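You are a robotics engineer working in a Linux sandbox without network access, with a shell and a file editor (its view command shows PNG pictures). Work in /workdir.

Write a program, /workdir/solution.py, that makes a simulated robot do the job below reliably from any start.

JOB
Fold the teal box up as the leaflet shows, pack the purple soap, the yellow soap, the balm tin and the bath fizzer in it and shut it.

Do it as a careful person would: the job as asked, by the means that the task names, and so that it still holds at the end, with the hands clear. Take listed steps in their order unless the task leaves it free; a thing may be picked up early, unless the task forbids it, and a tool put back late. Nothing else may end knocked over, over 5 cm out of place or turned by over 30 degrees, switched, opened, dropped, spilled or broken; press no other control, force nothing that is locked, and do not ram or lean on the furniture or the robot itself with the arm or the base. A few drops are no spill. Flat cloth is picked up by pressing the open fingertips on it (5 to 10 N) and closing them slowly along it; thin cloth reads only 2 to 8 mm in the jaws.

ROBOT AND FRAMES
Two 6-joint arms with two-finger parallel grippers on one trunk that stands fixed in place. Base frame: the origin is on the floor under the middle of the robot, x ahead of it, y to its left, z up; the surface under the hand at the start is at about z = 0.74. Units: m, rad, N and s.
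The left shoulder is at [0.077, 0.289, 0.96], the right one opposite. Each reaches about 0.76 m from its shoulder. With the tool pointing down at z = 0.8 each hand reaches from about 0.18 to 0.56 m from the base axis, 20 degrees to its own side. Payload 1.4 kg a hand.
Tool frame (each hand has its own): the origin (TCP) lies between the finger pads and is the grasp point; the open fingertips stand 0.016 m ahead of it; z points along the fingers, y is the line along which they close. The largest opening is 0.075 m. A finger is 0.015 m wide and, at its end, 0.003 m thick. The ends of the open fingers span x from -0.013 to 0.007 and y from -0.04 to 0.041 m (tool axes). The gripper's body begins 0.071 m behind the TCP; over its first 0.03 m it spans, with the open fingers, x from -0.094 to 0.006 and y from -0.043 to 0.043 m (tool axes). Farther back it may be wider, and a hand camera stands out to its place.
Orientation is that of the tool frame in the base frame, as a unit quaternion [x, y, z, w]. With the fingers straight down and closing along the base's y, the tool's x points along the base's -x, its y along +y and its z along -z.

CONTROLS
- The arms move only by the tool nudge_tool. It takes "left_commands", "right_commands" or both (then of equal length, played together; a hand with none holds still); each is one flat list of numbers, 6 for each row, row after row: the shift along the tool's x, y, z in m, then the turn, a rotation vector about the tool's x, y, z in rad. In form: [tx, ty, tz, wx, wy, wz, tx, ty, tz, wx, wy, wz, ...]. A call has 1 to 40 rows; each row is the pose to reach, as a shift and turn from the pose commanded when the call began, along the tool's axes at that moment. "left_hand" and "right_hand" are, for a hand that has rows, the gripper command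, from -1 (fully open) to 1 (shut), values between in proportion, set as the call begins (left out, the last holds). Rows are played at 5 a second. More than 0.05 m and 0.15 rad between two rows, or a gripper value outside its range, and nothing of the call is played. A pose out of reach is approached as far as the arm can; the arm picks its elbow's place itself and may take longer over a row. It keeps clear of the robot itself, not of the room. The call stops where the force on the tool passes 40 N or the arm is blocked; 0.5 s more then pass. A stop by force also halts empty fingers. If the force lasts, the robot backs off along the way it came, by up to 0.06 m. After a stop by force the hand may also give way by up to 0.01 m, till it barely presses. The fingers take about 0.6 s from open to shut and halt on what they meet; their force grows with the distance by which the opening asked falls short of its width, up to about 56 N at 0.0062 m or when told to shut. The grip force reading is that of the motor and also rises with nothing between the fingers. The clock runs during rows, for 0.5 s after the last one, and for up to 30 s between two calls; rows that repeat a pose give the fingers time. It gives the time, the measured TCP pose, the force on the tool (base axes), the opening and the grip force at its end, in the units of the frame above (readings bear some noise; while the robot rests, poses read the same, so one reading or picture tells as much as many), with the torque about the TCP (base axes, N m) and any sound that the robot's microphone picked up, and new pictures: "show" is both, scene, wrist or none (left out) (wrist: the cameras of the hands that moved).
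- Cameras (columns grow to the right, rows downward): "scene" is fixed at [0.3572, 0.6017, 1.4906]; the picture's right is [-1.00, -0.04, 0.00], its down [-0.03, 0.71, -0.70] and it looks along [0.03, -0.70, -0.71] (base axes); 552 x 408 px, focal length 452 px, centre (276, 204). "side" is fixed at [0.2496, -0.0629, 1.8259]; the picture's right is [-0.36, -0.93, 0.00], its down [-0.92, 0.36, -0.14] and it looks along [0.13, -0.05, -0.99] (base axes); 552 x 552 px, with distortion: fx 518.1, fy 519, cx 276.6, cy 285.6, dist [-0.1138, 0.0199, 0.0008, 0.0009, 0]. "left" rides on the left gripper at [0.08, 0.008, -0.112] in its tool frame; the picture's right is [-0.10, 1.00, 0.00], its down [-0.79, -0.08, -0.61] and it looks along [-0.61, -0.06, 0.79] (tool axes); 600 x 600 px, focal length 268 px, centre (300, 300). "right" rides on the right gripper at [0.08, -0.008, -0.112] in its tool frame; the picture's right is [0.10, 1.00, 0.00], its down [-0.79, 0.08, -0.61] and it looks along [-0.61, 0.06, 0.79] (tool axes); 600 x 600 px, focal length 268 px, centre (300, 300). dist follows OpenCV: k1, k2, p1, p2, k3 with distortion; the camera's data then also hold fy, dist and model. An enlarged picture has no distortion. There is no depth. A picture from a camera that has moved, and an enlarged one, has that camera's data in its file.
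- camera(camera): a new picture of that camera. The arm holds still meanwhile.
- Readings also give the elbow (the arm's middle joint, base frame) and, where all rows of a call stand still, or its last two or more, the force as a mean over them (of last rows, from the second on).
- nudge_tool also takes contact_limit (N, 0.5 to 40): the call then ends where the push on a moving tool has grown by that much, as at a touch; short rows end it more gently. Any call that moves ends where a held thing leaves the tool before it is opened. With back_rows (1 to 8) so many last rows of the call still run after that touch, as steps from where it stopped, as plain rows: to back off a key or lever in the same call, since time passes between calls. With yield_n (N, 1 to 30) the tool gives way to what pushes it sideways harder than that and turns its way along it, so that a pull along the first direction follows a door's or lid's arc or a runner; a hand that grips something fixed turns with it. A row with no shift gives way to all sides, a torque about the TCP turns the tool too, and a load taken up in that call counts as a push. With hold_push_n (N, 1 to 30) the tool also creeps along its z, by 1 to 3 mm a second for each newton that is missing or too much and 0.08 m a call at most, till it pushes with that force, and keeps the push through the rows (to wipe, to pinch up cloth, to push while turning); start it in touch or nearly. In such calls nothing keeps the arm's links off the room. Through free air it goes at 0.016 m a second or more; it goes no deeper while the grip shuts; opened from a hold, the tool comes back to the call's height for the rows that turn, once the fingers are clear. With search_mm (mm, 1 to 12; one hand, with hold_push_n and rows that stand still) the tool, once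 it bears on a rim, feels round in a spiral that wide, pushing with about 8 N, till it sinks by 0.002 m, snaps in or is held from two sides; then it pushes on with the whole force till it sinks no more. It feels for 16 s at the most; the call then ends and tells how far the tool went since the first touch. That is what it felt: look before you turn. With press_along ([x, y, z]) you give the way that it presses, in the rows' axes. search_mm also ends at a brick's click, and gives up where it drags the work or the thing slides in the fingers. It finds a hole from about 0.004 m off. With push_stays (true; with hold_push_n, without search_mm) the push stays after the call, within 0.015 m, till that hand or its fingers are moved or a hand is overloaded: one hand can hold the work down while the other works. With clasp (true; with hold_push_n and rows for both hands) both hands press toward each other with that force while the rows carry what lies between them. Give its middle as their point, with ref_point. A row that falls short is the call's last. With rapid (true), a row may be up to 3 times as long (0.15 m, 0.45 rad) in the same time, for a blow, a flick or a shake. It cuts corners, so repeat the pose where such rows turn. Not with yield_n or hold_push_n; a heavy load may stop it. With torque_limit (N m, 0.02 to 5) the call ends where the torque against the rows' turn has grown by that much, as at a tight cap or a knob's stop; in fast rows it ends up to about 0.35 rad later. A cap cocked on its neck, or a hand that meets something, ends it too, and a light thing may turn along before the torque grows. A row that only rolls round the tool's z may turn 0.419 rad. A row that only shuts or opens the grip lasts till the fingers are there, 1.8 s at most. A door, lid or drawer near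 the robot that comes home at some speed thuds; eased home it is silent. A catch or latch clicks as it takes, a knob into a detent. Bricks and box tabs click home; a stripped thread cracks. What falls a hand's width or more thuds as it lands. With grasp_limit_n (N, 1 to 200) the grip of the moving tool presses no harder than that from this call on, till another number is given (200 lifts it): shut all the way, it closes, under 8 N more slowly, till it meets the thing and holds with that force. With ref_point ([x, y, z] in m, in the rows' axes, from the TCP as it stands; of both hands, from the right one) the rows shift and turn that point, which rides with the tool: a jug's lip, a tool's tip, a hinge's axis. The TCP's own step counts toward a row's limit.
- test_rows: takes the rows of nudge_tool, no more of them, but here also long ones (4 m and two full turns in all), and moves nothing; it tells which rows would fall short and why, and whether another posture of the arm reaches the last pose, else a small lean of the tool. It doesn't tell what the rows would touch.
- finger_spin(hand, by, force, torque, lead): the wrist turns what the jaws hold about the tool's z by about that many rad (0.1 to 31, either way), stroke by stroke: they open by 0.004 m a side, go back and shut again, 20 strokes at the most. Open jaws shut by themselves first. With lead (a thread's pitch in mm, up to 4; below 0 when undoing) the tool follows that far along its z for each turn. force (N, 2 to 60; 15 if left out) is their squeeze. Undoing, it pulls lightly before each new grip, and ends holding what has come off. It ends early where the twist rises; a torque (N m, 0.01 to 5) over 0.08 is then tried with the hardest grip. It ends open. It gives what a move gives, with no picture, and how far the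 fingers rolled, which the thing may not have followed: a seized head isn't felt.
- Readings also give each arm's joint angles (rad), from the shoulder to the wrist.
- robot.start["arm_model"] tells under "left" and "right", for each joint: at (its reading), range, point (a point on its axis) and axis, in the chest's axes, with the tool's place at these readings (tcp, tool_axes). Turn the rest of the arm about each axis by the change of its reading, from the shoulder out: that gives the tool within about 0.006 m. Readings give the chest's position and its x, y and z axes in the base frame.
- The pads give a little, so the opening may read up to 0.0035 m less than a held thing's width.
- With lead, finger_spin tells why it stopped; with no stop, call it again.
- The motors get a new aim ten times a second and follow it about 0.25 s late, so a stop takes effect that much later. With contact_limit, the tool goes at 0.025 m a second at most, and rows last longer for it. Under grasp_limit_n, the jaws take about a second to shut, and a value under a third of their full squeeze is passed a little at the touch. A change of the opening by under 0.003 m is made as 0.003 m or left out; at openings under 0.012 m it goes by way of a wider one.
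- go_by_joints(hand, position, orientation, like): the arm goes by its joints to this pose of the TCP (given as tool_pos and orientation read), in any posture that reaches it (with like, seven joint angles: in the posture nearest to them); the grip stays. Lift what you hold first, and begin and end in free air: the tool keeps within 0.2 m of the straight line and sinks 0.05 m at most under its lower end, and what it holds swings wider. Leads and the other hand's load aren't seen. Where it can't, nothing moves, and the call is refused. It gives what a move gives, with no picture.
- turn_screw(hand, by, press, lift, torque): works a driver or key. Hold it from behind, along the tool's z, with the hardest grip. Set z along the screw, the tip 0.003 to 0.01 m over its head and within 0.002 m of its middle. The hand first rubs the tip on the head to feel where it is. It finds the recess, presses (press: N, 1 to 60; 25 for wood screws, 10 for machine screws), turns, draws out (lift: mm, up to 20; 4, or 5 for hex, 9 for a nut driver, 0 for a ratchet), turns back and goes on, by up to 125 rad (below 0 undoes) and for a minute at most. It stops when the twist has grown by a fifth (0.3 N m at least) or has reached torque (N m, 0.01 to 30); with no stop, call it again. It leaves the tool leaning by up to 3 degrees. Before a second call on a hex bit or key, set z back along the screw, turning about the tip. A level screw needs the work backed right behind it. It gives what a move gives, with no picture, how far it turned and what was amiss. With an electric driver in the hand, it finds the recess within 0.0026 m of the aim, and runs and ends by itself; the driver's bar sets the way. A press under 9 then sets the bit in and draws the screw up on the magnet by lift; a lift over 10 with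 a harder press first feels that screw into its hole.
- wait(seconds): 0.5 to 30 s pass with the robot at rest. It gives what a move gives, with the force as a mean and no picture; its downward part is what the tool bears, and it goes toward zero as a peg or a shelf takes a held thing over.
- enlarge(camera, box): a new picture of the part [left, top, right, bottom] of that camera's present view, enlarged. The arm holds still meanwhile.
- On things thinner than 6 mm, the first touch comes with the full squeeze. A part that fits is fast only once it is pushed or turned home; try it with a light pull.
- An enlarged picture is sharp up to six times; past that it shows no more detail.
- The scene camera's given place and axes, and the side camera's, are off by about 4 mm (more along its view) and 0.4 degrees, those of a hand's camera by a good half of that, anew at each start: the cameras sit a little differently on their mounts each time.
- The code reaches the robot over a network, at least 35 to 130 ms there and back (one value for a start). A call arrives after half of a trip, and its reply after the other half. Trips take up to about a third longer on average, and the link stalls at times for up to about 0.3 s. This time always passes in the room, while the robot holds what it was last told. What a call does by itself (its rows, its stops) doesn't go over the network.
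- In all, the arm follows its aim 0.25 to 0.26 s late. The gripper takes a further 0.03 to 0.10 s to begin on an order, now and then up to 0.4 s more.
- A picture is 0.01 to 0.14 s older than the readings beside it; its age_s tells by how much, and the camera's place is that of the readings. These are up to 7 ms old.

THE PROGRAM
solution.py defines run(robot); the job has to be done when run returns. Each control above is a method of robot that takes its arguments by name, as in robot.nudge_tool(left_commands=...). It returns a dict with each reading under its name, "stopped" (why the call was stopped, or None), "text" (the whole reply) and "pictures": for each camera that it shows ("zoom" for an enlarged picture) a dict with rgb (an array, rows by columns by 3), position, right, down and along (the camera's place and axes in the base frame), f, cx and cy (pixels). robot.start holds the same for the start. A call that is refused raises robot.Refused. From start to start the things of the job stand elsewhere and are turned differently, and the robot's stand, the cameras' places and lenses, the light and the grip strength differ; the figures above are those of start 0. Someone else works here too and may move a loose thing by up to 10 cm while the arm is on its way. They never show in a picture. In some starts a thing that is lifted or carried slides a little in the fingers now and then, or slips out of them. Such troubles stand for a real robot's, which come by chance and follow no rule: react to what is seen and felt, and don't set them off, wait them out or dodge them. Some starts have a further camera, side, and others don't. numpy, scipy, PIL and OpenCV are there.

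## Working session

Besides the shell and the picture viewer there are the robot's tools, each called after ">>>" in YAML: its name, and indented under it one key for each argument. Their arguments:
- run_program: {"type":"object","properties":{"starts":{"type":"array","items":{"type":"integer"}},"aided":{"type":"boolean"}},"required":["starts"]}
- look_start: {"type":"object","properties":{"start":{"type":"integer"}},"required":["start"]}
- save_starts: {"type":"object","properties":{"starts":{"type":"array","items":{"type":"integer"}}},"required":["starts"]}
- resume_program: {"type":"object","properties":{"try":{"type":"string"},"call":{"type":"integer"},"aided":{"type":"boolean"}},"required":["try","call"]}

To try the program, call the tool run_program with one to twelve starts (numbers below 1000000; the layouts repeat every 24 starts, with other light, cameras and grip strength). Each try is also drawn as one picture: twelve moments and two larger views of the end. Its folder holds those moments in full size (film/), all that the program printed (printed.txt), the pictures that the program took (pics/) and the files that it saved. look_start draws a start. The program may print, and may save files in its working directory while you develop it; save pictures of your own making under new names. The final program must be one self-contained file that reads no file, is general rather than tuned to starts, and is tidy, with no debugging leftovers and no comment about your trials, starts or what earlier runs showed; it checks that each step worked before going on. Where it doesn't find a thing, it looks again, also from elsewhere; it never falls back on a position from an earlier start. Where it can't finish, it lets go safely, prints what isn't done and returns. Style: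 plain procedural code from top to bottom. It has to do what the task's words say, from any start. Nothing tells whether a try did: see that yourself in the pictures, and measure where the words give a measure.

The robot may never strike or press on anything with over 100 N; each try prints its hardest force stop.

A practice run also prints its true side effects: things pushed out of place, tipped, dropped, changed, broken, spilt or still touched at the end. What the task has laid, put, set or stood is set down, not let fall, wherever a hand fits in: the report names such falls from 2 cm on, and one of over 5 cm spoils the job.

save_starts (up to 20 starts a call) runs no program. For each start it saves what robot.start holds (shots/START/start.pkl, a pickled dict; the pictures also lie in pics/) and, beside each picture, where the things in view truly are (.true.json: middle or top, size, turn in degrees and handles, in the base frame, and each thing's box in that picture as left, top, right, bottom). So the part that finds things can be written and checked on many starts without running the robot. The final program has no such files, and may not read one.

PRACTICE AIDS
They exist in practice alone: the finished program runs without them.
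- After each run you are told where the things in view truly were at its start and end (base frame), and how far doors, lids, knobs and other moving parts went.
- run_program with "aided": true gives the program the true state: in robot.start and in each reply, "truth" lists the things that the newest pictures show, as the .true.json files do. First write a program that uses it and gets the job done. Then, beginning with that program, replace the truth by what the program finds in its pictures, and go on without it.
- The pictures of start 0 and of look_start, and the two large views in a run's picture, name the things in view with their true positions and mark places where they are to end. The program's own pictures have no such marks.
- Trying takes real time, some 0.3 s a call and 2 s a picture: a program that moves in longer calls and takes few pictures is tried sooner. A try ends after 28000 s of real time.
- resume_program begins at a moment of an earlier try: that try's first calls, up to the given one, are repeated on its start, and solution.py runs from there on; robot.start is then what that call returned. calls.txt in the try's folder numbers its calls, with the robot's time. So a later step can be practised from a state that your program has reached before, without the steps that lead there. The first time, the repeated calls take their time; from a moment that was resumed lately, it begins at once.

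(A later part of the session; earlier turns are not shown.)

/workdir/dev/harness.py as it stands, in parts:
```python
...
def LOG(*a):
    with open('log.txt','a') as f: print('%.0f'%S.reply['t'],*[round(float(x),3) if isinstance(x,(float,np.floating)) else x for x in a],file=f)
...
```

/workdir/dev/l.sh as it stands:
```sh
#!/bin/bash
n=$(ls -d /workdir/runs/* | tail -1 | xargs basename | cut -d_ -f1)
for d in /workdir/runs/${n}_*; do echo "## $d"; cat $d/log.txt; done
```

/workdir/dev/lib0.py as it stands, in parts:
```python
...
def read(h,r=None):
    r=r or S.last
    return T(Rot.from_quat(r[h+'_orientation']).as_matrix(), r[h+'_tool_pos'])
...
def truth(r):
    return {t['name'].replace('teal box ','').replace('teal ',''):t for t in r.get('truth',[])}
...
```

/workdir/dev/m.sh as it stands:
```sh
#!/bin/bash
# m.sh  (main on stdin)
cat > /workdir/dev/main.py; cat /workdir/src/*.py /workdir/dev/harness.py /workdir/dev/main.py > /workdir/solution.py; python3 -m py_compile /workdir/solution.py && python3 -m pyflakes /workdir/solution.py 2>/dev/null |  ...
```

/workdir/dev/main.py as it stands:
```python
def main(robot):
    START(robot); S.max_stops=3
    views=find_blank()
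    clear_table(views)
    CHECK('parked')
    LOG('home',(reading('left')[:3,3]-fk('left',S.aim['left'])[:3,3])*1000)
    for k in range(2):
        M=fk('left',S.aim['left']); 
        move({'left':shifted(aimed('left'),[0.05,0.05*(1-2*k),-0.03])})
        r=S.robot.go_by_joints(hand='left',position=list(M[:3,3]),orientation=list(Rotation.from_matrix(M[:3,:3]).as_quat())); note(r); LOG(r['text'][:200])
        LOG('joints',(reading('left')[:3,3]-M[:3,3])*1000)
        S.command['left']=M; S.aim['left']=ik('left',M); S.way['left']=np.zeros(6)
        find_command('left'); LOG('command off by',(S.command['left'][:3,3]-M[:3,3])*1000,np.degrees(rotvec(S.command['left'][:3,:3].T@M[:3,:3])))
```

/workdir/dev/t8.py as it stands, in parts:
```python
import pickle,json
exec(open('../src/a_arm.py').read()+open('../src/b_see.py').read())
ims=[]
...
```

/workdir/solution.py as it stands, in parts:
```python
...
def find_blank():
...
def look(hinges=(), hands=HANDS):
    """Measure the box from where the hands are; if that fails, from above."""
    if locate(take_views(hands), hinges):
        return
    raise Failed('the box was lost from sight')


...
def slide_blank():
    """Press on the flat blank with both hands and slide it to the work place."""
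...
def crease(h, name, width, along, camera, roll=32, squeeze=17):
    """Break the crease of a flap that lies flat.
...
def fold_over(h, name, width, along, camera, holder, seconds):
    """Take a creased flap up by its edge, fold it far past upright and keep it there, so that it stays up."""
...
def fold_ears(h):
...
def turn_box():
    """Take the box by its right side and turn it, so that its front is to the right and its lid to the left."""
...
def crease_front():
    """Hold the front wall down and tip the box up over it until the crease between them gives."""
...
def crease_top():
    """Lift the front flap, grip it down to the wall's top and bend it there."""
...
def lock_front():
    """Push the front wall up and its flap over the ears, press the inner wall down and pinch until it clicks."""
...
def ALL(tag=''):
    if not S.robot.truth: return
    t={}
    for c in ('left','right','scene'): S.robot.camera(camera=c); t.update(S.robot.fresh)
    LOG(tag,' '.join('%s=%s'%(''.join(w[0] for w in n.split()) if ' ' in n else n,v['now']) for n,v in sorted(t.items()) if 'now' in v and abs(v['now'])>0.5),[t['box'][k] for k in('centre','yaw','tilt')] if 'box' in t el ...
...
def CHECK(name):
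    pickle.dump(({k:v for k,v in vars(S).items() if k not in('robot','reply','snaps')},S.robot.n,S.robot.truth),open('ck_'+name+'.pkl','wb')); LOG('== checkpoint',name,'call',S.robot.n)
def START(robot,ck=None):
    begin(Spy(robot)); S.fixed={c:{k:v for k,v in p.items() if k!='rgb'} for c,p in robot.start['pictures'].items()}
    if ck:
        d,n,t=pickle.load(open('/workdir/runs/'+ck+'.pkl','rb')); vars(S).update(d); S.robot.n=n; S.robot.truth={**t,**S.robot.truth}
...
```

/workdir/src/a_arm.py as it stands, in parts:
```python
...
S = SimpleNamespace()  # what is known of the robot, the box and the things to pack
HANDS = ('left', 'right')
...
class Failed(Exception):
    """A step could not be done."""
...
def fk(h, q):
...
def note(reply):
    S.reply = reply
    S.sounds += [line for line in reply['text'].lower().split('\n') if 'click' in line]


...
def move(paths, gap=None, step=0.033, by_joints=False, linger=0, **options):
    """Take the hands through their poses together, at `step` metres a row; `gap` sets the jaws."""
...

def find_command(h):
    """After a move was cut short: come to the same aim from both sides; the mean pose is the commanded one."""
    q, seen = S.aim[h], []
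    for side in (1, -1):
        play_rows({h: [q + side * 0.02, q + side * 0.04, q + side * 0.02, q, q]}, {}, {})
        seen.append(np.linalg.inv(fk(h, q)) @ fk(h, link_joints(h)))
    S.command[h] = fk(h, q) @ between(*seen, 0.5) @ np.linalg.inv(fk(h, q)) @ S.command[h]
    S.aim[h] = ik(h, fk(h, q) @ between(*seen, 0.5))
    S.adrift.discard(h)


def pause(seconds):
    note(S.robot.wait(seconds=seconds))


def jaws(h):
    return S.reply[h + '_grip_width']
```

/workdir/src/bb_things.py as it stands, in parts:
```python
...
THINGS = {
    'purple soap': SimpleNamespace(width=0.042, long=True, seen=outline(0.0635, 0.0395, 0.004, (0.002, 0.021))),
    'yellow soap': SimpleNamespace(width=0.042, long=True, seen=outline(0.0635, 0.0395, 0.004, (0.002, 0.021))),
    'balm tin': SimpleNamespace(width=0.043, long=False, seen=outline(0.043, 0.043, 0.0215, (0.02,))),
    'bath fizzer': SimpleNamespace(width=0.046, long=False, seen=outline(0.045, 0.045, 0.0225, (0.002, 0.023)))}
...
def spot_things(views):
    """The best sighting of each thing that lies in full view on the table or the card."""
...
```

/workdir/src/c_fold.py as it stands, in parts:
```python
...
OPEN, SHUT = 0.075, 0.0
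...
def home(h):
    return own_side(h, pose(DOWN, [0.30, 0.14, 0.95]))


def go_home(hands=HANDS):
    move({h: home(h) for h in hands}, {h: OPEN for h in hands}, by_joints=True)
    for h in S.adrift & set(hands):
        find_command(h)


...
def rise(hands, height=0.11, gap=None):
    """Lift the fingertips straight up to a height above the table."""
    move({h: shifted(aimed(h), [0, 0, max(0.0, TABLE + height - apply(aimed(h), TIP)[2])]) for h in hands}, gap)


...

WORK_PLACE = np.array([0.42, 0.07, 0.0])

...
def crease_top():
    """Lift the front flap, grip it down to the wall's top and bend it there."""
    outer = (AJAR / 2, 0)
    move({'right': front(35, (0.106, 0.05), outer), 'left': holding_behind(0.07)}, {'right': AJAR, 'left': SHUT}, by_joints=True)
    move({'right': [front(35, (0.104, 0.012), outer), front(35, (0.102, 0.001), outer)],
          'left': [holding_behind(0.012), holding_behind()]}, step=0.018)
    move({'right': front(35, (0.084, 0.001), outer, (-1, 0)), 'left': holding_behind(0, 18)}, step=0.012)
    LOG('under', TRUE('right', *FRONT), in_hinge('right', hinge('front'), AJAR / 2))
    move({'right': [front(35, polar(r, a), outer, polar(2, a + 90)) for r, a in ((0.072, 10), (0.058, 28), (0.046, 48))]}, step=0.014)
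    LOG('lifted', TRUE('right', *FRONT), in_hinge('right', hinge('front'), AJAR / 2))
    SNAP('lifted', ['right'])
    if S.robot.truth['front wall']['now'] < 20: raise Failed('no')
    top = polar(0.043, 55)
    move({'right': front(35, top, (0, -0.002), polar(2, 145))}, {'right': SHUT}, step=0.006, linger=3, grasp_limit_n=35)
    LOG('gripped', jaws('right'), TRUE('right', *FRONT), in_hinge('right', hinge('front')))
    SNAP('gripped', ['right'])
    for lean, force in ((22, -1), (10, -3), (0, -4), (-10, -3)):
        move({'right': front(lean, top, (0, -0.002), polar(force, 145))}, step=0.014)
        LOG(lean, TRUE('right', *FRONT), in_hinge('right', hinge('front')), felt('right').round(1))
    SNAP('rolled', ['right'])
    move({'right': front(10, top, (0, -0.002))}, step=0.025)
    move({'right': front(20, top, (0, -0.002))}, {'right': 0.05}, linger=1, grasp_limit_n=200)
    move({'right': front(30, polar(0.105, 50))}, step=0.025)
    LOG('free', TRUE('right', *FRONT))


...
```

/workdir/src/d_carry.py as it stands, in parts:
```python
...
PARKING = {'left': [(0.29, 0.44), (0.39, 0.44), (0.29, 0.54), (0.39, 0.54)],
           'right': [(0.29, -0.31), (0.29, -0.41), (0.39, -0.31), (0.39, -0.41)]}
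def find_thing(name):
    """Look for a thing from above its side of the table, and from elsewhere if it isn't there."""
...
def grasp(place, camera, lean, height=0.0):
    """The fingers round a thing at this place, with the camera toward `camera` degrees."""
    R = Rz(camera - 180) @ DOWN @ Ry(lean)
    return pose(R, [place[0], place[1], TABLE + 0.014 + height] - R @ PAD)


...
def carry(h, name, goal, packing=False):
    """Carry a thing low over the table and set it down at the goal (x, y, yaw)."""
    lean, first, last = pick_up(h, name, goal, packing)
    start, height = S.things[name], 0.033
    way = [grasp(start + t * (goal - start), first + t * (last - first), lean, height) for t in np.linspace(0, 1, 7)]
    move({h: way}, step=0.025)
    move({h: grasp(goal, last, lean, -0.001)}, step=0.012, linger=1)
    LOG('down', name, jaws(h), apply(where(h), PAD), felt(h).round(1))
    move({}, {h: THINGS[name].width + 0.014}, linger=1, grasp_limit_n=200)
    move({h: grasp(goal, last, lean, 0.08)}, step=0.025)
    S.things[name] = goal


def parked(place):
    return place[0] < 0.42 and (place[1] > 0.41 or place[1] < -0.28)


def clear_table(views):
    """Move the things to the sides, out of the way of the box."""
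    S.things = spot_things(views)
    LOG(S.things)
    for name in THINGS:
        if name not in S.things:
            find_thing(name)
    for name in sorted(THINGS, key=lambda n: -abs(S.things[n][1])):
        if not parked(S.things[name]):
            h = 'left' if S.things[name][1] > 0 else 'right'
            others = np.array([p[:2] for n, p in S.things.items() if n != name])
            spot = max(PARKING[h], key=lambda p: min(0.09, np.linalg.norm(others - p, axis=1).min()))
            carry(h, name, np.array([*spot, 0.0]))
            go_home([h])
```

>>> run_program:
  starts: [1,6,7,8]
  aided: true

```text
start 1: the program ran to its end; ended at 100 s after 62 calls; force stops 0; side effects: none; picture: runs/032_start1/film.png
truly, at the start (base frame, m): teal box middle [0.417, 0.082, 0.741], turned -86.0 degrees; purple soap middle [0.517, 0.274, 0.751], turned 9.0 degrees; teal box inside top [0.418, 0.082, 0.743], turned -86.0 degrees; yellow soap middle [0.409, -0.383, 0.751], turned 153.0 degrees; balm tin middle [0.338, 0.294, 0.75], turned -80.0 degrees; bath fizzer middle [0.62, -0.145, 0.752], turned -24.0 degrees; teal box left front ear middle [0.309, 0.188, 0.741], turned to -0.0 degrees (shut 90.0, open 0.0); teal box left side middle [0.409, 0.194, 0.741], turned to 0.0 degrees (shut 90.0, open 0.0); teal box front wall middle [0.319, 0.075, 0.741], turned to -0.0 degrees (shut 90.0, open 0.0); teal box wall top middle [0.294, 0.074, 0.741], turned to -0.0 degrees (shut 90.0, open 0.0); teal box inner wall middle [0.269, 0.072, 0.741], turned to 0.0 degrees (shut 90.0, open 0.0); teal box left back ear middle [0.507, 0.2, 0.741], turned to 0.0 degrees (shut 90.0, open 0.0); teal box right front ear middle [0.324, -0.038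, 0.741], turned to -0.0 degrees (shut 90.0, open 0.0); teal box back wall middle [0.515, 0.088, 0.741], turned to -0.0 degrees (shut 90.0, open 0.0); teal box right side middle [0.424, -0.031, 0.741], turned to 0.0 degrees (shut 90.0, open 0.0); teal box left lid wing middle [0.604, 0.197, 0.741], turned to 0.0 degrees (shut 90.0, open 0.0)
truly, at the end (base frame, m): teal box middle [0.417, 0.082, 0.741], turned -86.0 degrees; purple soap middle [0.388, 0.441, 0.751], turned 1.0 degrees; teal box inside top [0.418, 0.082, 0.743], turned -86.0 degrees; yellow soap middle [0.409, -0.383, 0.751], turned 153.0 degrees; balm tin middle [0.292, 0.442, 0.75], turned -47.0 degrees; bath fizzer middle [0.295, -0.308, 0.752], turned -131.0 degrees; teal box left front ear middle [0.309, 0.188, 0.741], turned to -0.0 degrees (shut 90.0, open 0.0); teal box wall top middle [0.294, 0.074, 0.741], turned to -0.0 degrees (shut 90.0, open 0.0); teal box front wall middle [0.319, 0.075, 0.741], turned to -0.0 degrees (shut 90.0, open 0.0); teal box inner wall middle [0.269, 0.072, 0.741], turned to 0.0 degrees (shut 90.0, open 0.0); teal box right front ear middle [0.324, -0.038, 0.741], turned to -0.0 degrees (shut 90.0, open 0.0); teal box left side middle [0.409, 0.194, 0.741], turned to 0.0 degrees (shut 90.0, open 0.0); teal box right side middle [0.424, -0.031, 0.741], turned to 0.0 degrees (shut 90.0, open 0.0); teal box left back ear middle [0.507, 0.2, 0.741], turned to 0.0 degrees (shut 90.0, open 0.0); teal box back wall middle [0.515, 0.088, 0.741], turned to -0.0 degrees (shut 90.0, open 0.0); teal box right back ear middle [0.521, -0.025, 0.741], turned to 0.0 degrees (shut 90.0, open 0.0)
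truly, parts that move: teal box left front ear turns from 90 (shut) to 0 (open) degrees: -0 at the start, -0 to -0 on the way, -0 at the end; teal box left side turns from 90 (shut) to 0 (open) degrees: 0 at the start, 0 to 0 on the way, 0 at the end; teal box front wall turns from 90 (shut) to 0 (open) degrees: -0 at the start, -0 to -0 on the way, -0 at the end; teal box wall top turns from 90 (shut) to 0 (open) degrees: -0 at the start, -0 to -0 on the way, -0 at the end; teal box inner wall turns from 90 (shut) to 0 (open) degrees: 0 at the start, 0 to 0 on the way, 0 at the end; teal box left back ear turns from 90 (shut) to 0 (open) degrees: 0 at the start, 0 to 0 on the way, 0 at the end; teal box right front ear turns from 90 (shut) to 0 (open) degrees: -0 at the start, -0 to -0 on the way, -0 at the end; teal box back wall turns from 90 (shut) to 0 (open) degrees: -0 at the start, -0 to -0 on the way, -0 at the end

start 6: the program ran to its end; ended at 37 s after 30 calls; force stops 0; side effects: bath fizzer was let fall 3 cm into its place; picture: runs/032_start6/film.png
truly, at the start (base frame, m): teal box middle [0.436, -0.015, 0.741], turned -96.0 degrees; purple soap middle [0.405, 0.209, 0.751], turned -13.0 degrees; teal box inside top [0.438, -0.015, 0.743], turned -96.0 degrees; yellow soap middle [0.422, -0.248, 0.751], turned -63.0 degrees; balm tin middle [0.595, 0.199, 0.75], turned 30.0 degrees; bath fizzer middle [0.31, -0.252, 0.752], turned 74.0 degrees; teal box left front ear middle [0.348, 0.108, 0.741], turned to -0.0 degrees (shut 90.0, open 0.0); teal box left side middle [0.448, 0.098, 0.741], turned to 0.0 degrees (shut 90.0, open 0.0); teal box right front ear middle [0.325, -0.117, 0.741], turned to -0.0 degrees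 (shut 90.0, open 0.0); teal box front wall middle [0.338, -0.004, 0.741], turned to -0.0 degrees (shut 90.0, open 0.0); teal box wall top middle [0.314, -0.002, 0.741], turned to -0.0 degrees (shut 90.0, open 0.0); teal box inner wall middle [0.289, 0.001, 0.741], turned to 0.0 degrees (shut 90.0, open 0.0); teal box right side middle [0.424, -0.127, 0.741], turned to 0.0 degrees (shut 90.0, open 0.0); teal box left back ear middle [0.545, 0.087, 0.741], turned to 0.0 degrees (shut 90.0, open 0.0); teal box back wall middle [0.534, -0.025, 0.741], turned to -0.0 degrees (shut 90.0, open 0.0); teal box right back ear middle [0.521, -0.137, 0.741], turned to 0.0 degrees (shut 90.0, open 0.0)
truly, at the end (base frame, m): teal box middle [0.436, -0.015, 0.741], turned -96.0 degrees; purple soap middle [0.405, 0.209, 0.751], turned -13.0 degrees; teal box inside top [0.438, -0.015, 0.743], turned -96.0 degrees; yellow soap middle [0.422, -0.248, 0.751], turned -63.0 degrees; balm tin middle [0.595, 0.199, 0.75], turned 30.0 degrees; bath fizzer middle [0.329, -0.263, 0.752], turned 69.0 degrees; teal box left front ear middle [0.348, 0.108, 0.741], turned to -0.0 degrees (shut 90.0, open 0.0); teal box right front ear middle [0.325, -0.117, 0.741], turned to -0.0 degrees (shut 90.0, open 0.0); teal box left side middle [0.448, 0.098, 0.741], turned to 0.0 degrees (shut 90.0, open 0.0); teal box inner wall middle [0.289, 0.001, 0.741], turned to 0.0 degrees (shut 90.0, open 0.0); teal box wall top middle [0.314, -0.002, 0.741], turned to -0.0 degrees (shut 90.0, open 0.0); teal box front wall middle [0.338, -0.004, 0.741], turned to -0.0 degrees (shut 90.0, open 0.0); teal box right side middle [0.424, -0.127, 0.741], turned to 0.0 degrees (shut 90.0, open 0.0); teal box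 left back ear middle [0.545, 0.087, 0.741], turned to 0.0 degrees (shut 90.0, open 0.0); teal box right back ear middle [0.521, -0.137, 0.741], turned to 0.0 degrees (shut 90.0, open 0.0); teal box back wall middle [0.534, -0.025, 0.741], turned to -0.0 degrees (shut 90.0, open 0.0)
truly, parts that move: teal box left front ear turns from 90 (shut) to 0 (open) degrees: -0 at the start, -0 to -0 on the way, -0 at the end; teal box left side turns from 90 (shut) to 0 (open) degrees: 0 at the start, 0 to 0 on the way, 0 at the end; teal box right front ear turns from 90 (shut) to 0 (open) degrees: -0 at the start, -0 to -0 on the way, -0 at the end; teal box front wall turns from 90 (shut) to 0 (open) degrees: -0 at the start, -0 to -0 on the way, -0 at the end; teal box wall top turns from 90 (shut) to 0 (open) degrees: -0 at the start, -0 to -0 on the way, -0 at the end; teal box inner wall turns from 90 (shut) to 0 (open) degrees: 0 at the start, 0 to 0 on the way, 0 at the end; teal box right side turns from 90 (shut) to 0 (open) degrees: 0 at the start, 0 to 0 on the way, 0 at the end; teal box left back ear turns from 90 (shut) to 0 (open) degrees: 0 at the start, 0 to 0 on the way, 0 at the end

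start 7: the program ran to its end; ended at 116 s after 72 calls; force stops 0; side effects: none; picture: runs/032_start7/film.png
truly, at the start (base frame, m): teal box middle [0.338, -0.02, 0.741], turned -121.0 degrees; purple soap middle [0.295, 0.186, 0.751], turned -87.0 degrees; teal box inside top [0.339, -0.021, 0.743], turned -121.0 degrees; yellow soap middle [0.467, -0.314, 0.751], turned 113.0 degrees; balm tin middle [0.441, 0.221, 0.75], turned -100.0 degrees; bath fizzer middle [0.371, -0.275, 0.752], turned 64.0 degrees; teal box wall top middle [0.232, 0.043, 0.741], turned to -0.0 degrees (shut 90.0, open 0.0); teal box front wall middle [0.253, 0.031, 0.741], turned to -0.0 degrees (shut 90.0, open 0.0); teal box inner wall middle [0.211, 0.056, 0.741], turned to 0.0 degrees (shut 90.0, open 0.0); teal box left front ear middle [0.31, 0.128, 0.741], turned to -0.0 degrees (shut 90.0, open 0.0); teal box left side middle [0.396, 0.077, 0.741], turned to 0.0 degrees (shut 90.0, open 0.0); teal box right front ear middle [0.193, -0.065, 0.741], turned to -0.0 degrees (shut 90.0, open 0.0); teal box right side middle [0.279, -0.117, 0.741], turned to 0.0 degrees (shut 90.0, open 0.0); teal box right back ear middle [0.363, -0.167, 0.741], turned to 0.0 degrees (shut 90.0, open 0.0); teal box back wall middle [0.422, -0.071, 0.741], turned to -0.0 degrees (shut 90.0, open 0.0); teal box left back ear middle [0.479, 0.026, 0.741], turned to 0.0 degrees (shut 90.0, open 0.0)
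truly, at the end (base frame, m): teal box middle [0.338, -0.02, 0.741], turned -121.0 degrees; purple soap middle [0.387, 0.441, 0.751], turned 1.0 degrees; teal box inside top [0.339, -0.021, 0.743], turned -121.0 degrees; yellow soap middle [0.293, -0.412, 0.751], turned -179.0 degrees; balm tin middle [0.287, 0.441, 0.75], turned -56.0 degrees; bath fizzer middle [0.297, -0.313, 0.752], turned 56.0 degrees; teal box left front ear middle [0.31, 0.128, 0.741], turned to -0.0 degrees (shut 90.0, open 0.0); teal box right side middle [0.279, -0.117, 0.741], turned to 0.0 degrees (shut 90.0, open 0.0); teal box right back ear middle [0.363, -0.167, 0.741], turned to 0.0 degrees (shut 90.0, open 0.0); teal box left side middle [0.396, 0.077, 0.741], turned to 0.0 degrees (shut 90.0, open 0.0); teal box wall top middle [0.232, 0.043, 0.741], turned to -0.0 degrees (shut 90.0, open 0.0); teal box front wall middle [0.253, 0.031, 0.741], turned to -0.0 degrees (shut 90.0, open 0.0); teal box inner wall middle [0.211, 0.056, 0.741], turned to 0.0 degrees (shut 90.0, open 0.0); teal box right front ear middle [0.193, -0.065, 0.741], turned to -0.0 degrees (shut 90.0, open 0.0); teal box back wall middle [0.422, -0.071, 0.741], turned to -0.0 degrees (shut 90.0, open 0.0); teal box right lid wing middle [0.451, -0.209, 0.741], turned to 0.0 degrees (shut 90.0, open 0.0)
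truly, parts that move: teal box wall top turns from 90 (shut) to 0 (open) degrees: -0 at the start, -0 to -0 on the way, -0 at the end; teal box front wall turns from 90 (shut) to 0 (open) degrees: -0 at the start, -0 to -0 on the way, -0 at the end; teal box inner wall turns from 90 (shut) to 0 (open) degrees: 0 at the start, 0 to 0 on the way, 0 at the end; teal box left front ear turns from 90 (shut) to 0 (open) degrees: -0 at the start, -0 to -0 on the way, -0 at the end; teal box left side turns from 90 (shut) to 0 (open) degrees: 0 at the start, 0 to 0 on the way, 0 at the end; teal box right front ear turns from 90 (shut) to 0 (open) degrees: -0 at the start, -0 to -0 on the way, -0 at the end; teal box right side turns from 90 (shut) to 0 (open) degrees: 0 at the start, 0 to 0 on the way, 0 at the end; teal box right back ear turns from 90 (shut) to 0 (open) degrees: 0 at the start, 0 to 0 on the way, 0 at the end

start 8: the program ran to its end; ended at 121 s after 72 calls; force stops 0; side effects: none; picture: runs/032_start8/film.png
truly, at the start (base frame, m): teal box middle [0.383, 0.05, 0.741], turned -90.0 degrees; purple soap middle [0.28, 0.381, 0.751], turned 131.0 degrees; teal box inside top [0.385, 0.05, 0.743], turned -90.0 degrees; yellow soap middle [0.314, -0.124, 0.751], turned 79.0 degrees; balm tin middle [0.337, 0.262, 0.75], turned 87.0 degrees; bath fizzer middle [0.252, -0.205, 0.752], turned 98.0 degrees; teal box right front ear middle [0.283, -0.063, 0.741], turned to -0.0 degrees (shut 90.0, open 0.0); teal box right side middle [0.383, -0.063, 0.741], turned to 0.0 degrees (shut 90.0, open 0.0); teal box left front ear middle [0.283, 0.163, 0.741], turned to -0.0 degrees (shut 90.0, open 0.0); teal box left side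 middle [0.383, 0.163, 0.741], turned to 0.0 degrees (shut 90.0, open 0.0); teal box front wall middle [0.285, 0.05, 0.741], turned to -0.0 degrees (shut 90.0, open 0.0); teal box wall top middle [0.26, 0.05, 0.741], turned to -0.0 degrees (shut 90.0, open 0.0); teal box inner wall middle [0.236, 0.05, 0.741], turned to 0.0 degrees (shut 90.0, open 0.0); teal box right back ear middle [0.481, -0.063, 0.741], turned to 0.0 degrees (shut 90.0, open 0.0); teal box left back ear middle [0.481, 0.163, 0.741], turned to 0.0 degrees (shut 90.0, open 0.0); teal box back wall middle [0.482, 0.05, 0.741], turned to -0.0 degrees (shut 90.0, open 0.0)
truly, at the end (base frame, m): teal box middle [0.383, 0.05, 0.741], turned -90.0 degrees; purple soap middle [0.298, 0.432, 0.751], turned 179.0 degrees; teal box inside top [0.385, 0.05, 0.743], turned -90.0 degrees; yellow soap middle [0.281, -0.408, 0.751], turned -2.0 degrees; balm tin middle [0.4, 0.434, 0.75], turned 118.0 degrees; bath fizzer middle [0.285, -0.31, 0.752], turned 49.0 degrees; teal box left front ear middle [0.283, 0.163, 0.741], turned to -0.0 degrees (shut 90.0, open 0.0); teal box left side middle [0.383, 0.163, 0.741], turned to 0.0 degrees (shut 90.0, open 0.0); teal box front wall middle [0.285, 0.05, 0.741], turned to -0.0 degrees (shut 90.0, open 0.0); teal box right front ear middle [0.283, -0.063, 0.741], turned to -0.0 degrees (shut 90.0, open 0.0); teal box wall top middle [0.26, 0.05, 0.741], turned to -0.0 degrees (shut 90.0, open 0.0); teal box inner wall middle [0.236, 0.05, 0.741], turned to 0.0 degrees (shut 90.0, open 0.0); teal box right side middle [0.383, -0.063, 0.741], turned to 0.0 degrees (shut 90.0, open 0.0); teal box left back ear middle [0.481, 0.163, 0.741], turned to 0.0 degrees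 (shut 90.0, open 0.0); teal box back wall middle [0.482, 0.05, 0.741], turned to -0.0 degrees (shut 90.0, open 0.0); teal box right back ear middle [0.481, -0.063, 0.741], turned to 0.0 degrees (shut 90.0, open 0.0)
truly, parts that move: teal box right front ear turns from 90 (shut) to 0 (open) degrees: -0 at the start, -0 to -0 on the way, -0 at the end; teal box right side turns from 90 (shut) to 0 (open) degrees: 0 at the start, 0 to 0 on the way, 0 at the end; teal box left front ear turns from 90 (shut) to 0 (open) degrees: -0 at the start, -0 to -0 on the way, -0 at the end; teal box left side turns from 90 (shut) to 0 (open) degrees: 0 at the start, 0 to 0 on the way, 0 at the end; teal box front wall turns from 90 (shut) to 0 (open) degrees: -0 at the start, -0 to -0 on the way, -0 at the end; teal box wall top turns from 90 (shut) to 0 (open) degrees: -0 at the start, -0 to -0 on the way, -0 at the end; teal box inner wall turns from 90 (shut) to 0 (open) degrees: 0 at the start, 0 to 0 on the way, 0 at the end; teal box right back ear turns from 90 (shut) to 0 (open) degrees: 0 at the start, 0 to 0 on the way, 0 at the end
```

```bash
cd /workdir; dev/l.sh
```

```text
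## /workdir/runs/032_start1
22 {'balm tin': array([0.3383, 0.2912, 2.8986]), 'yellow soap': array([ 0.4017, -0.3867,  2.6636]), 'bath fizzer': array([ 0.6164, -0.1513,  0.0743]), 'purple soap': array([0.5173, 0.2702, 0.1407])}
36 gripped balm tin [0.3366 0.2933 0.0367] 0 179 211 0.042 [0.3318 0.2943 0.7507] 14.5
41 down balm tin 0.042 [0.287  0.4393 0.7514] [0.2 0.2 1.2]
55 gripped purple soap [0.5171 0.2704 0.1421] 0 188 180 0.042 [0.5143 0.2725 0.749 ] 15.1
60 down purple soap 0.042 [0.3869 0.4399 0.7504] [ 0.1 -0.1  1.5]
75 gripped bath fizzer [ 0.6177 -0.1515  0.1394] -30 235 128 0.045 [ 0.6167 -0.1527  0.7512] 15.0
84 down bath fizzer 0.045 [ 0.286  -0.3104  0.753 ] [ 1.1 -0.5 -1.9]
89 == checkpoint parked call 54
89 home [-4.4487 -2.8595 -0.4662]
91 t: 91.1
left_tool_pos: [0.3055, 0.1411, 0.9505]
left_orientation: [-0.024, 1.0, -0.006, -0.011]
left_ft_force: [7.1, -2.1, 1.7]
left_moment: [-0.03, -0.04, -0.07]
left_grip_width: 0.0746
left_finger_f
91 joints [ 3.5513 -0.8595 -1.5662]
94 command off by [-5.1893  1.4212 -5.2432] [ 1.3169 -1.2612 -0.0168]
97 t: 96.6
left_tool_pos: [0.3054, 0.1385, 0.9518]
left_orientation: [-0.026, 1.0, -0.002, -0.006]
left_ft_force: [4.4, -2.5, 1.7]
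left_moment: [-0.03, -0.01, 0.08]
left_grip_width: 0.0746
left_finger_fo
97 joints [ 3.3001 -3.7964 -0.4981]
100 command off by [-5.6852  1.0814 -4.69  ] [ 1.394  -1.2064  0.0024]
## /workdir/runs/032_start6
21 {'purple soap': array([0.4025, 0.2174, 2.9703]), 'balm tin': array([0.5906, 0.2138, 2.8594]), 'yellow soap': array([ 0.4335, -0.2369,  2.0501]), 'bath fizzer': array([ 0.321 , -0.2463,  1.5826])}
34 gripped bath fizzer [ 0.3189 -0.247  -0.0169] 0 192 178 0.045 [ 0.3167 -0.248   0.7502] 13.7
34 !!STOP 30 stopped in row 6 (right hand): the held thing left the tool; the commanded pose is now the measured one []
37 Traceback (most recent call last):
  File "solution.py", line 1131, in run
    try: main(robot)
         ~~~~^^^^^^^
  File "solution.py", line 1146, in main
    clear_table(views)
    ~~~~~~~~~~~^^^^^^^
  File "solution.py", line 1082, in clear_table
    carry(h, name, np.array([*spot, 0.0]))
    ~~~~~^^^^^^^^^^^^^^^^^^^^^^^^^^^^^^^^^
  File "solution.py", line 1058, in carry
    move({h: way}, step=0.025)
    ~~~~^^^^^^^^^^^^^^^^^^^^^^
  File "solution.py", line 217, in move
    play_rows({h: r + r[-1:] * linger for h, r in rows.items()}, gap, options)
    ~~~~~~~~~^^^^^^^^^^^^^^^^^^^^^^^^^^^^^^^^^^^^^^^^^^^^^^^^^^^^^^^^^^^^^^^^^
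  File "solution.py", line 1142, in play_rows
    _play(rows, gap, options)
    ~~~~~^^^^^^^^^^^^^^^^^^^^
  File "solution.py", line 199, in play_rows
    raise Failed('a move was cut short')
<run_path>.Failed: a move was cut short

## /workdir/runs/032_start7
22 {'purple soap': array([0.2963, 0.186 , 1.6241]), 'yellow soap': array([ 0.4632, -0.3152,  1.9427]), 'balm tin': array([0.4418, 0.2201, 2.7269]), 'bath fizzer': array([ 0.3667, -0.2765,  0.022 ])}
37 gripped yellow soap [ 0.4617 -0.315   1.9789] 0 113 180 0.042 [ 0.459  -0.3163  0.7509] 16.6
43 down yellow soap 0.042 [ 0.286  -0.4105  0.7515] [0.1 0.7 2. ]
56 gripped bath fizzer [ 0.3647 -0.2756  2.742 ] 0 185 178 0.045 [ 0.3608 -0.2775  0.7515] 16.0
60 down bath fizzer 0.045 [ 0.2865 -0.3113  0.752 ] [-0.1  0.5  1.7]
73 gripped balm tin [ 0.4412  0.2192 -0.1255] 0 168 211 0.043 [0.4394 0.2218 0.7515] 14.8
78 down balm tin 0.043 [0.2856 0.4415 0.751 ] [ 0.6 -0.6  1.8]
93 gripped purple soap [0.2957 0.1853 1.6178] 0 93 180 0.042 [0.2933 0.1877 0.7512] 15.1
100 down purple soap 0.042 [0.3863 0.442  0.7513] [ 0.4 -0.6  1. ]
106 == checkpoint parked call 64
106 home [-2.3053 -0.4501 -0.7715]
108 t: 107.6
left_tool_pos: [0.3061, 0.1398, 0.9489]
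left_orientation: [-0.01, 1.0, 0.014, 0.003]
left_ft_force: [0.2, 1.4, -0.1]
left_moment: [-0.01, -0.06, -0.07]
left_grip_width: 0.0749
left_finger_for
108 joints [ 4.4947 -0.2501 -1.6715]
111 command off by [-5.601   1.057  -5.3549] [ 1.1901 -1.2331 -0.0353]
113 t: 113.1
left_tool_pos: [0.304, 0.1363, 0.9497]
left_orientation: [-0.01, 1.0, 0.015, 0.005]
left_ft_force: [5.0, -3.9, 0.8]
left_moment: [-0.03, -0.07, 0.06]
left_grip_width: 0.0749
left_finger_force
113 joints [ 2.701  -3.5923 -0.9958]
116 command off by [-5.1752  2.154  -5.6565] [ 1.5576 -1.5314 -0.0182]
## /workdir/runs/032_start8
23 {'purple soap': array([0.2711, 0.3811, 2.3059]), 'balm tin': array([0.3312, 0.2636, 2.849 ]), 'yellow soap': array([ 0.3182, -0.1234,  1.4044]), 'bath fizzer': array([ 0.2577, -0.2048, -0.0441])}
39 gripped purple soap [0.2728 0.3861 2.3081] 0 132 180 0.042 [0.2699 0.3851 0.7512] 15.2
44 down purple soap 0.042 [0.2876 0.4387 0.7519] [-0.   0.1  1.4]
58 gripped balm tin [0.331  0.2652 1.6637] 0 173 203 0.042 [0.3276 0.2654 0.7518] 15.1
63 down balm tin 0.042 [0.3874 0.4398 0.7537] [ 0.  -0.1 -0.1]
78 gripped bath fizzer [ 0.257  -0.2041  2.9531] 0 226 178 0.045 [ 0.2533 -0.2054  0.7505] 15.4
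82 down bath fizzer 0.045 [ 0.287  -0.3101  0.7514] [ 0.1 -0.2  2.1]
97 gripped yellow soap [ 0.3189 -0.1208  1.4073] 0 261 180 0.042 [ 0.3147 -0.121   0.7491] 15.7
105 down yellow soap 0.042 [ 0.288  -0.4091  0.7519] [ 0.1 -0.1  1.1]
110 == checkpoint parked call 64
110 home [-2.7847 -1.5967  1.0681]
112 t: 112.1
left_tool_pos: [0.3064, 0.1298, 0.9499]
left_orientation: [0.04, 0.999, -0.014, 0.019]
left_ft_force: [2.4, -0.1, 0.8]
left_moment: [-0.08, -0.01, -0.05]
left_grip_width: 0.075
left_finger_fo
112 joints [ 3.6153 -1.4967 -1.1319]
115 command off by [-5.3012  1.0426 -6.8481] [ 1.2487 -1.4257  0.0396]
118 t: 117.6
left_tool_pos: [0.3052, 0.1274, 0.9495]
left_orientation: [0.036, 0.999, -0.009, 0.021]
left_ft_force: [3.4, -3.7, 0.8]
left_moment: [0.04, -0.02, 0.06]
left_grip_width: 0.075
left_finger_for
118 joints [ 2.3505 -3.6464 -0.4475]
121 command off by [-5.7487  1.4784 -5.9052] [ 1.4285 -1.551   0.0317]
```

```bash
cd /workdir; python3 - <<'E'
import re
s=open('src/a_arm.py').read()
a=s.index("def find_command(h):"); b=s.index("def pause(")
s=s[:a]+'''def regain(h):
    """After a move was cut short, give the hand a commanded pose that is known again."""
    M = fk(h, S.aim[h])
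    note(S.robot.go_by_joints(hand=h, position=M[:3, 3].tolist(),
                              orientation=Rotation.from_matrix(M[:3, :3]).as_quat().tolist()))
    S.command[h], S.way[h] = M, np.zeros(6)
    S.adrift.discard(h)


'''+s[b:]
open('src/a_arm.py','w').write(s)
s=open('src/c_fold.py').read()
s=s.replace("find_command(h)","regain(h)")
s=s.replace("WORK_PLACE = np.array([0.42, 0.07, 0.0])","WORK_PLACE = np.array([0.415, 0.065, 0.0])")
s=s.replace("    if S.robot.truth['front wall']['now'] < 20: raise Failed('no')\n","")
open('src/c_fold.py','w').write(s)
s=open('src/d_carry.py').read()
a=s.index("    start, height = S.things[name], 0.033"); b=s.index("    move({h: grasp(goal, last, lean, -0.001)}")
s=s[:a]+'''    start, steps = S.things[name], np.linspace(0, 1, 9)
    places = start + steps[:, None] * (goal - start)
    crowded = any(np.linalg.norm(places[:, :2] - p[:2], axis=1).min() < 0.08 for n, p in S.things.items() if n != name)
    move({h: [grasp(p, first + t * (last - first), lean, 0.034 if crowded else 0.014) for p, t in zip(places, steps)]},
         step=0.025)
'''+s[b:]
a=s.index("def clear_table(")
s=s[:a]+'''def park(name):
    """Move a thing to the side, out of the way of the box."""
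    if name not in S.things:
        find_thing(name)
    if not parked(S.things[name]):
        h = 'left' if S.things[name][1] > 0 else 'right'
        others = np.array([p[:2] for n, p in S.things.items() if n != name] + [(0, 0)])
        spot = max(PARKING[h], key=lambda p: min(0.09, np.linalg.norm(others - p, axis=1).min()))
        carry(h, name, np.array([*spot, 0.0]))
        go_home([h])


def back_off():
    """Let go of whatever is held and take both hands up and home."""
    move({}, {h: min(OPEN, jaws(h) + 0.014) for h in HANDS}, linger=2, grasp_limit_n=200)
    rise(HANDS)
    go_home()


def persist(step, *args, tries=3):
    """Do a step; where it fails, back off and try again."""
    for left in range(tries - 1, -1, -1):
        try:
            return step(*args)
        except Failed as failure:
            LOG('!!FAILED', step.__name__, args, failure)
            if not left:
                raise
            back_off()


def clear_table(views):
    S.things = spot_things(views)
    for name in sorted(THINGS, key=lambda n: -abs(S.things.get(n, [0, 1])[1])):
        persist(park, name, tries=5)
'''
open('src/d_carry.py','w').write(s)
E
grep -h "fold_over\|crease(" runs/028_start8/*.py runs/029_start8/*.py 2>/dev/null | tail; ls runs/028_start8; cat runs/028_start8/log.txt | cut -c1-220; cat runs/029_start8/log.txt | cut -c1-200 | tail -32
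```

```text
def crease(h, name, width, along, camera, roll=32, squeeze=17):
def fold_over(h, name, width, along, camera, holder, seconds):
    crease('left', 'left side', 0.043, -0.02, 180)
    crease('left', 'right side', 0.043, 0.03, 180)
        fold_over(h, h+' side', 0.043, 0, 180, holding, 8)
def crease(h, name, width, along, camera, roll=32, squeeze=17):
def fold_over(h, name, width, along, camera, holder, seconds):
calls.txt
ck_creased.pkl
ck_sides.pkl
film
film.png
log.txt
pics
printed.txt
snap01_down.png
snap02_shut.png
snap03_lift.png
snap04_down.png
snap05_shut.png
snap06_lift.png
solution.py
54 shut left side 0.048 [-0.0011 -0.0035] [  0.5  -0.1 -18. ]
61 rolled 0.0 [-0.0049 -0.0028] [  1.6  -4.  -20.1] ls=13.0
67 creased 16.003 ls=12.9
82 shut right side 0.046 [ 0.0005 -0.0013] [  0.7   0.1 -19.6]
88 rolled 0.039 [-0.004  -0.0048] [  0.2   7.4 -21.2] rs=34.7
94 creased 18.157 rs=13.6
98 == checkpoint creased call 73
107 up ls=63.3 [0.0178 0.0274] [ 0.1 -5.9 -0.6]
109 over ls=135.1 [-0.0206  0.0197] [ 0.4 -4.3 -4.8]
121 set left side 79.404 [ 0.402   0.0818 -0.0455] ls=79.9
129 up rs=48.8 [0.02   0.0261] [0.1 6.1 0.3]
131 over rs=128.0 [-0.0214  0.0219] [ 0.4  4.5 -4.5]
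143 set right side 80.892 [ 0.4006  0.0838 -0.0398] rs=75.4
143  lbe=-1.3 lfe=-1.3 ls=79.9 rs=75.4 [[0.406, 0.08, 0.742], -94.0, 0]
143 == checkpoint sides call 100
152 28 lfe=36.8 ls=80.2 [ 1.  -1.5 -1.2]
154 56 lfe=88.1 ls=84.4 [ 1.  -0.9 -0.9]
156 98 lfe=106.5 ls=87.3 [ 0.7 -0.1  0. ]
158 140 lfe=140.7 ls=84.6 [ 0.4  0.8 -1.4]
168 set left front ear lfe=82.6 ls=80.0
173 28 lbe=68.1 ls=82.6 [-0.6 -0.3  0.8]
174 56 lbe=102.1 ls=80.8 [-1.   0.2  0.4]
176 98 lbe=135.0 ls=73.9 [-0.4  0.4  0.6]
178 140 lbe=165.4 ls=73.6 [-0.3  0.4  0.9]
188 set left back ear lbe=97.9 ls=73.4
198 28 rfe=52.2 rs=91.4 [1.4 0.3 1. ]
199 56 rfe=55.5 rs=92.5 [ 4.   5.2 -5.6]
202 98 rfe=57.0 rs=92.5 [ 5.1  2.7 -0.7]
203 140 rfe=145.4 rs=89.4 [ 2.5  0.3 -2.5]
213 set right front ear rfe=85.6 rs=75.5
218 28 rbe=63.9 rs=75.6 [-0.1  0.9 -0.1]
220 56 rbe=100.1 rs=75.6 [-0.8 -0.4  0.7]
220 .py", line 787, in fold_ears
    fold_ear(h, end)
    ~~~~~~~~^^^^^^^^
  File "solution.py", line 773, in fold_ear
    move({h: [ear_pose(h, end, a, 3.5) for a in part]}, step=0.02)
    ~~~~^^^^^^^^^^^^^^^^^^^^^^^^^^^^^^^^^^^^^^^^^^^^^^^^^^^^^^^^^^
  File "solution.py", line 220, in move
    play_rows({h: r + r[-1:] * linger for h, r in rows.items()}, gap, options)
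    ~~~~~~~~~^^^^^^^^^^^^^^^^^^^^^^^^^^^^^^^^^^^^^^^^^^^^^^^^^^^^^^^^^^^^^^^^^
  File "solution.py", line 190, in play_rows
    note(S.robot.nudge_tool(**call))
         ~~~~~~~~~~~~~~~~~~^^^^^^^^
  File "solution.py", line 801, in f
    r=getattr(s.r,k)(**kw); s.n+=1; s.take(r)
           ~~~~~~~~~~~~^^
Refused: row 8 steps farther than a row can; nothing moved

226 (100, 1) rfe=109.5 rs=85.2 [0.7 0.1 0.1]
228 (130, 1) rfe=135.6 rs=74.8 [ 0.9 -0.3 -0.4]
235 set right front ear rfe=78.2 rs=74.0
242 {'left side': 79, 'left front ear': 75, 'left back ear': 87, 'right side': 75, 'right front ear': 80, 'right back ear': 80} [ 0.4056  0.0849 -0.042 ]
242  lbe=85.4 lfe=74.6 ls=78.1 rbe=86.9 rfe=78.2 rs=74.0 [[0.406, 0.08, 0.742], -94.0, 0]
242 == checkpoint ears call 164
251 gripped 0.003
260 [0.3513 0.022  1.564 ]
260  lbe=85.3 lfe=74.4 ls=78.1 rbe=86.9 rfe=78.1 rs=75.7 [[0.35, 0.018, 0.742], -2.0, 0]
260 == checkpoint turned call 175
277 10 fw=6.6 wt=0.1 [-0.8 -0.8  3.1] [ -0.6  -0.1 -16.4]
279 20 fw=16.0 wt=0.2 [-1.  -1.9  4.2] [ -0.6  -0.1 -16.4]
280 30 fw=23.6 wt=0.2 [-0.5 -3.4  4.6] [ -0.6   0.1 -16.7]
281 40 fw=25.0 wt=0.2 [-6.3 -1.1  8.5] [ -0.7   0.5 -17.1]
281 !!STOP 189 None ['pproached as far as the arm can: row 2 (row 2: the arm would meet the other arm; short by 0.003 m and 0.0 rad)']
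283 Traceback (most recent call last):
  File "solution.py", line 883, in run
    try: main(robot)
         ~~~~^^^^^^^
  File "solution.py", line 902, in main
    crease_front()
    ~~~~~~~~~~~~^^
  File "solution.py", line 826, in crease_front
    move({'left': tipped(a, n)}, step=0.012)
    ~~~~^^^^^^^^^^^^^^^^^^^^^^^^^^^^^^^^^^^^
  File "solution.py", line 217, in move
    play_rows({h: r + r[-1:] * linger for h, r in rows.items()}, gap, options)
    ~~~~~~~~~^^^^^^^^^^^^^^^^^^^^^^^^^^^^^^^^^^^^^^^^^^^^^^^^^^^^^^^^^^^^^^^^^
  File "solution.py", line 199, in play_rows
    raise Failed('a move was cut short')
<run_path>.Failed: a move was cut short
```

```bash
cd /workdir; grep -A22 "^def main" runs/028_start8/solution.py; grep -A16 "^def main" runs/029_start8/solution.py;  grep -A16 "^def main" runs/031_start8/solution.py; dev/m.sh <<'E'
def main(robot):
    START(robot); S.max_stops=6
    views=find_blank()
    clear_table(views)
    look()
    slide_blank(); look(); go_home()
    CHECK('slid')
    crease('left', 'left side', 0.043, -0.02, 180)
    crease('left', 'right side', 0.043, 0.03, 180)
    go_home()
    for h in HANDS:
        fold_over(h, h+' side', 0.043, 0, 180, holding, 8)
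    ALL(); CHECK('sides')
    for h in HANDS:
        fold_ears(h)
    go_home(); look([h+e for h in HANDS for e in (' side',' front ear',' back ear')]); ALL(); CHECK('ears')
    turn_box(); go_home(); ALL()
    crease_front(); go_home(); look(['front']); ALL()
    CHECK('front')
    crease_top(); ALL(); CHECK('top')
    lock_front()
E
```

```text
def main(robot):
    START(robot, '021_start8/ck_slid')
    S.max_stops = 3; S.adrift=set()
    go_home()
    move({'right': pose(DOWN, [0.3,-0.25,0.95])})
    crease('left', 'left side', 0.043, -0.02, 180)
    crease('left', 'right side', 0.043, 0.03, 180)
    go_home()
    CHECK('creased')
    for h in HANDS:
        fold_over(h, h+' side', 0.043, 0, 180, holding, 8)
    ALL()
    CHECK('sides')
    for h in HANDS:
        fold_ears(h)
    go_home()
    ALL()
    CHECK('ears')
def main(robot):
    START(robot, '028_start8/ck_sides')
    S.max_stops = 3
    for h in HANDS:
        fold_ears(h)
    go_home()
    look(['left side','right side','left front ear','right front ear','left back ear','right back ear'])
    LOG({k:round(v) for k,v in S.folds.items() if v}, S.place)
    ALL()
    CHECK('ears')
    turn_box()
    LOG(S.place); ALL()
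    CHECK('turned')
    crease_front()
    ALL(); SNAP('end')
    CHECK('front')
def main(robot):
    START(robot, '029_start8/ck_turned')
    S.max_stops = 3
    crease_front()
    CHECK('front')
    crease_top()
    CHECK('top')
    lock_front()
    CHECK('locked')
```

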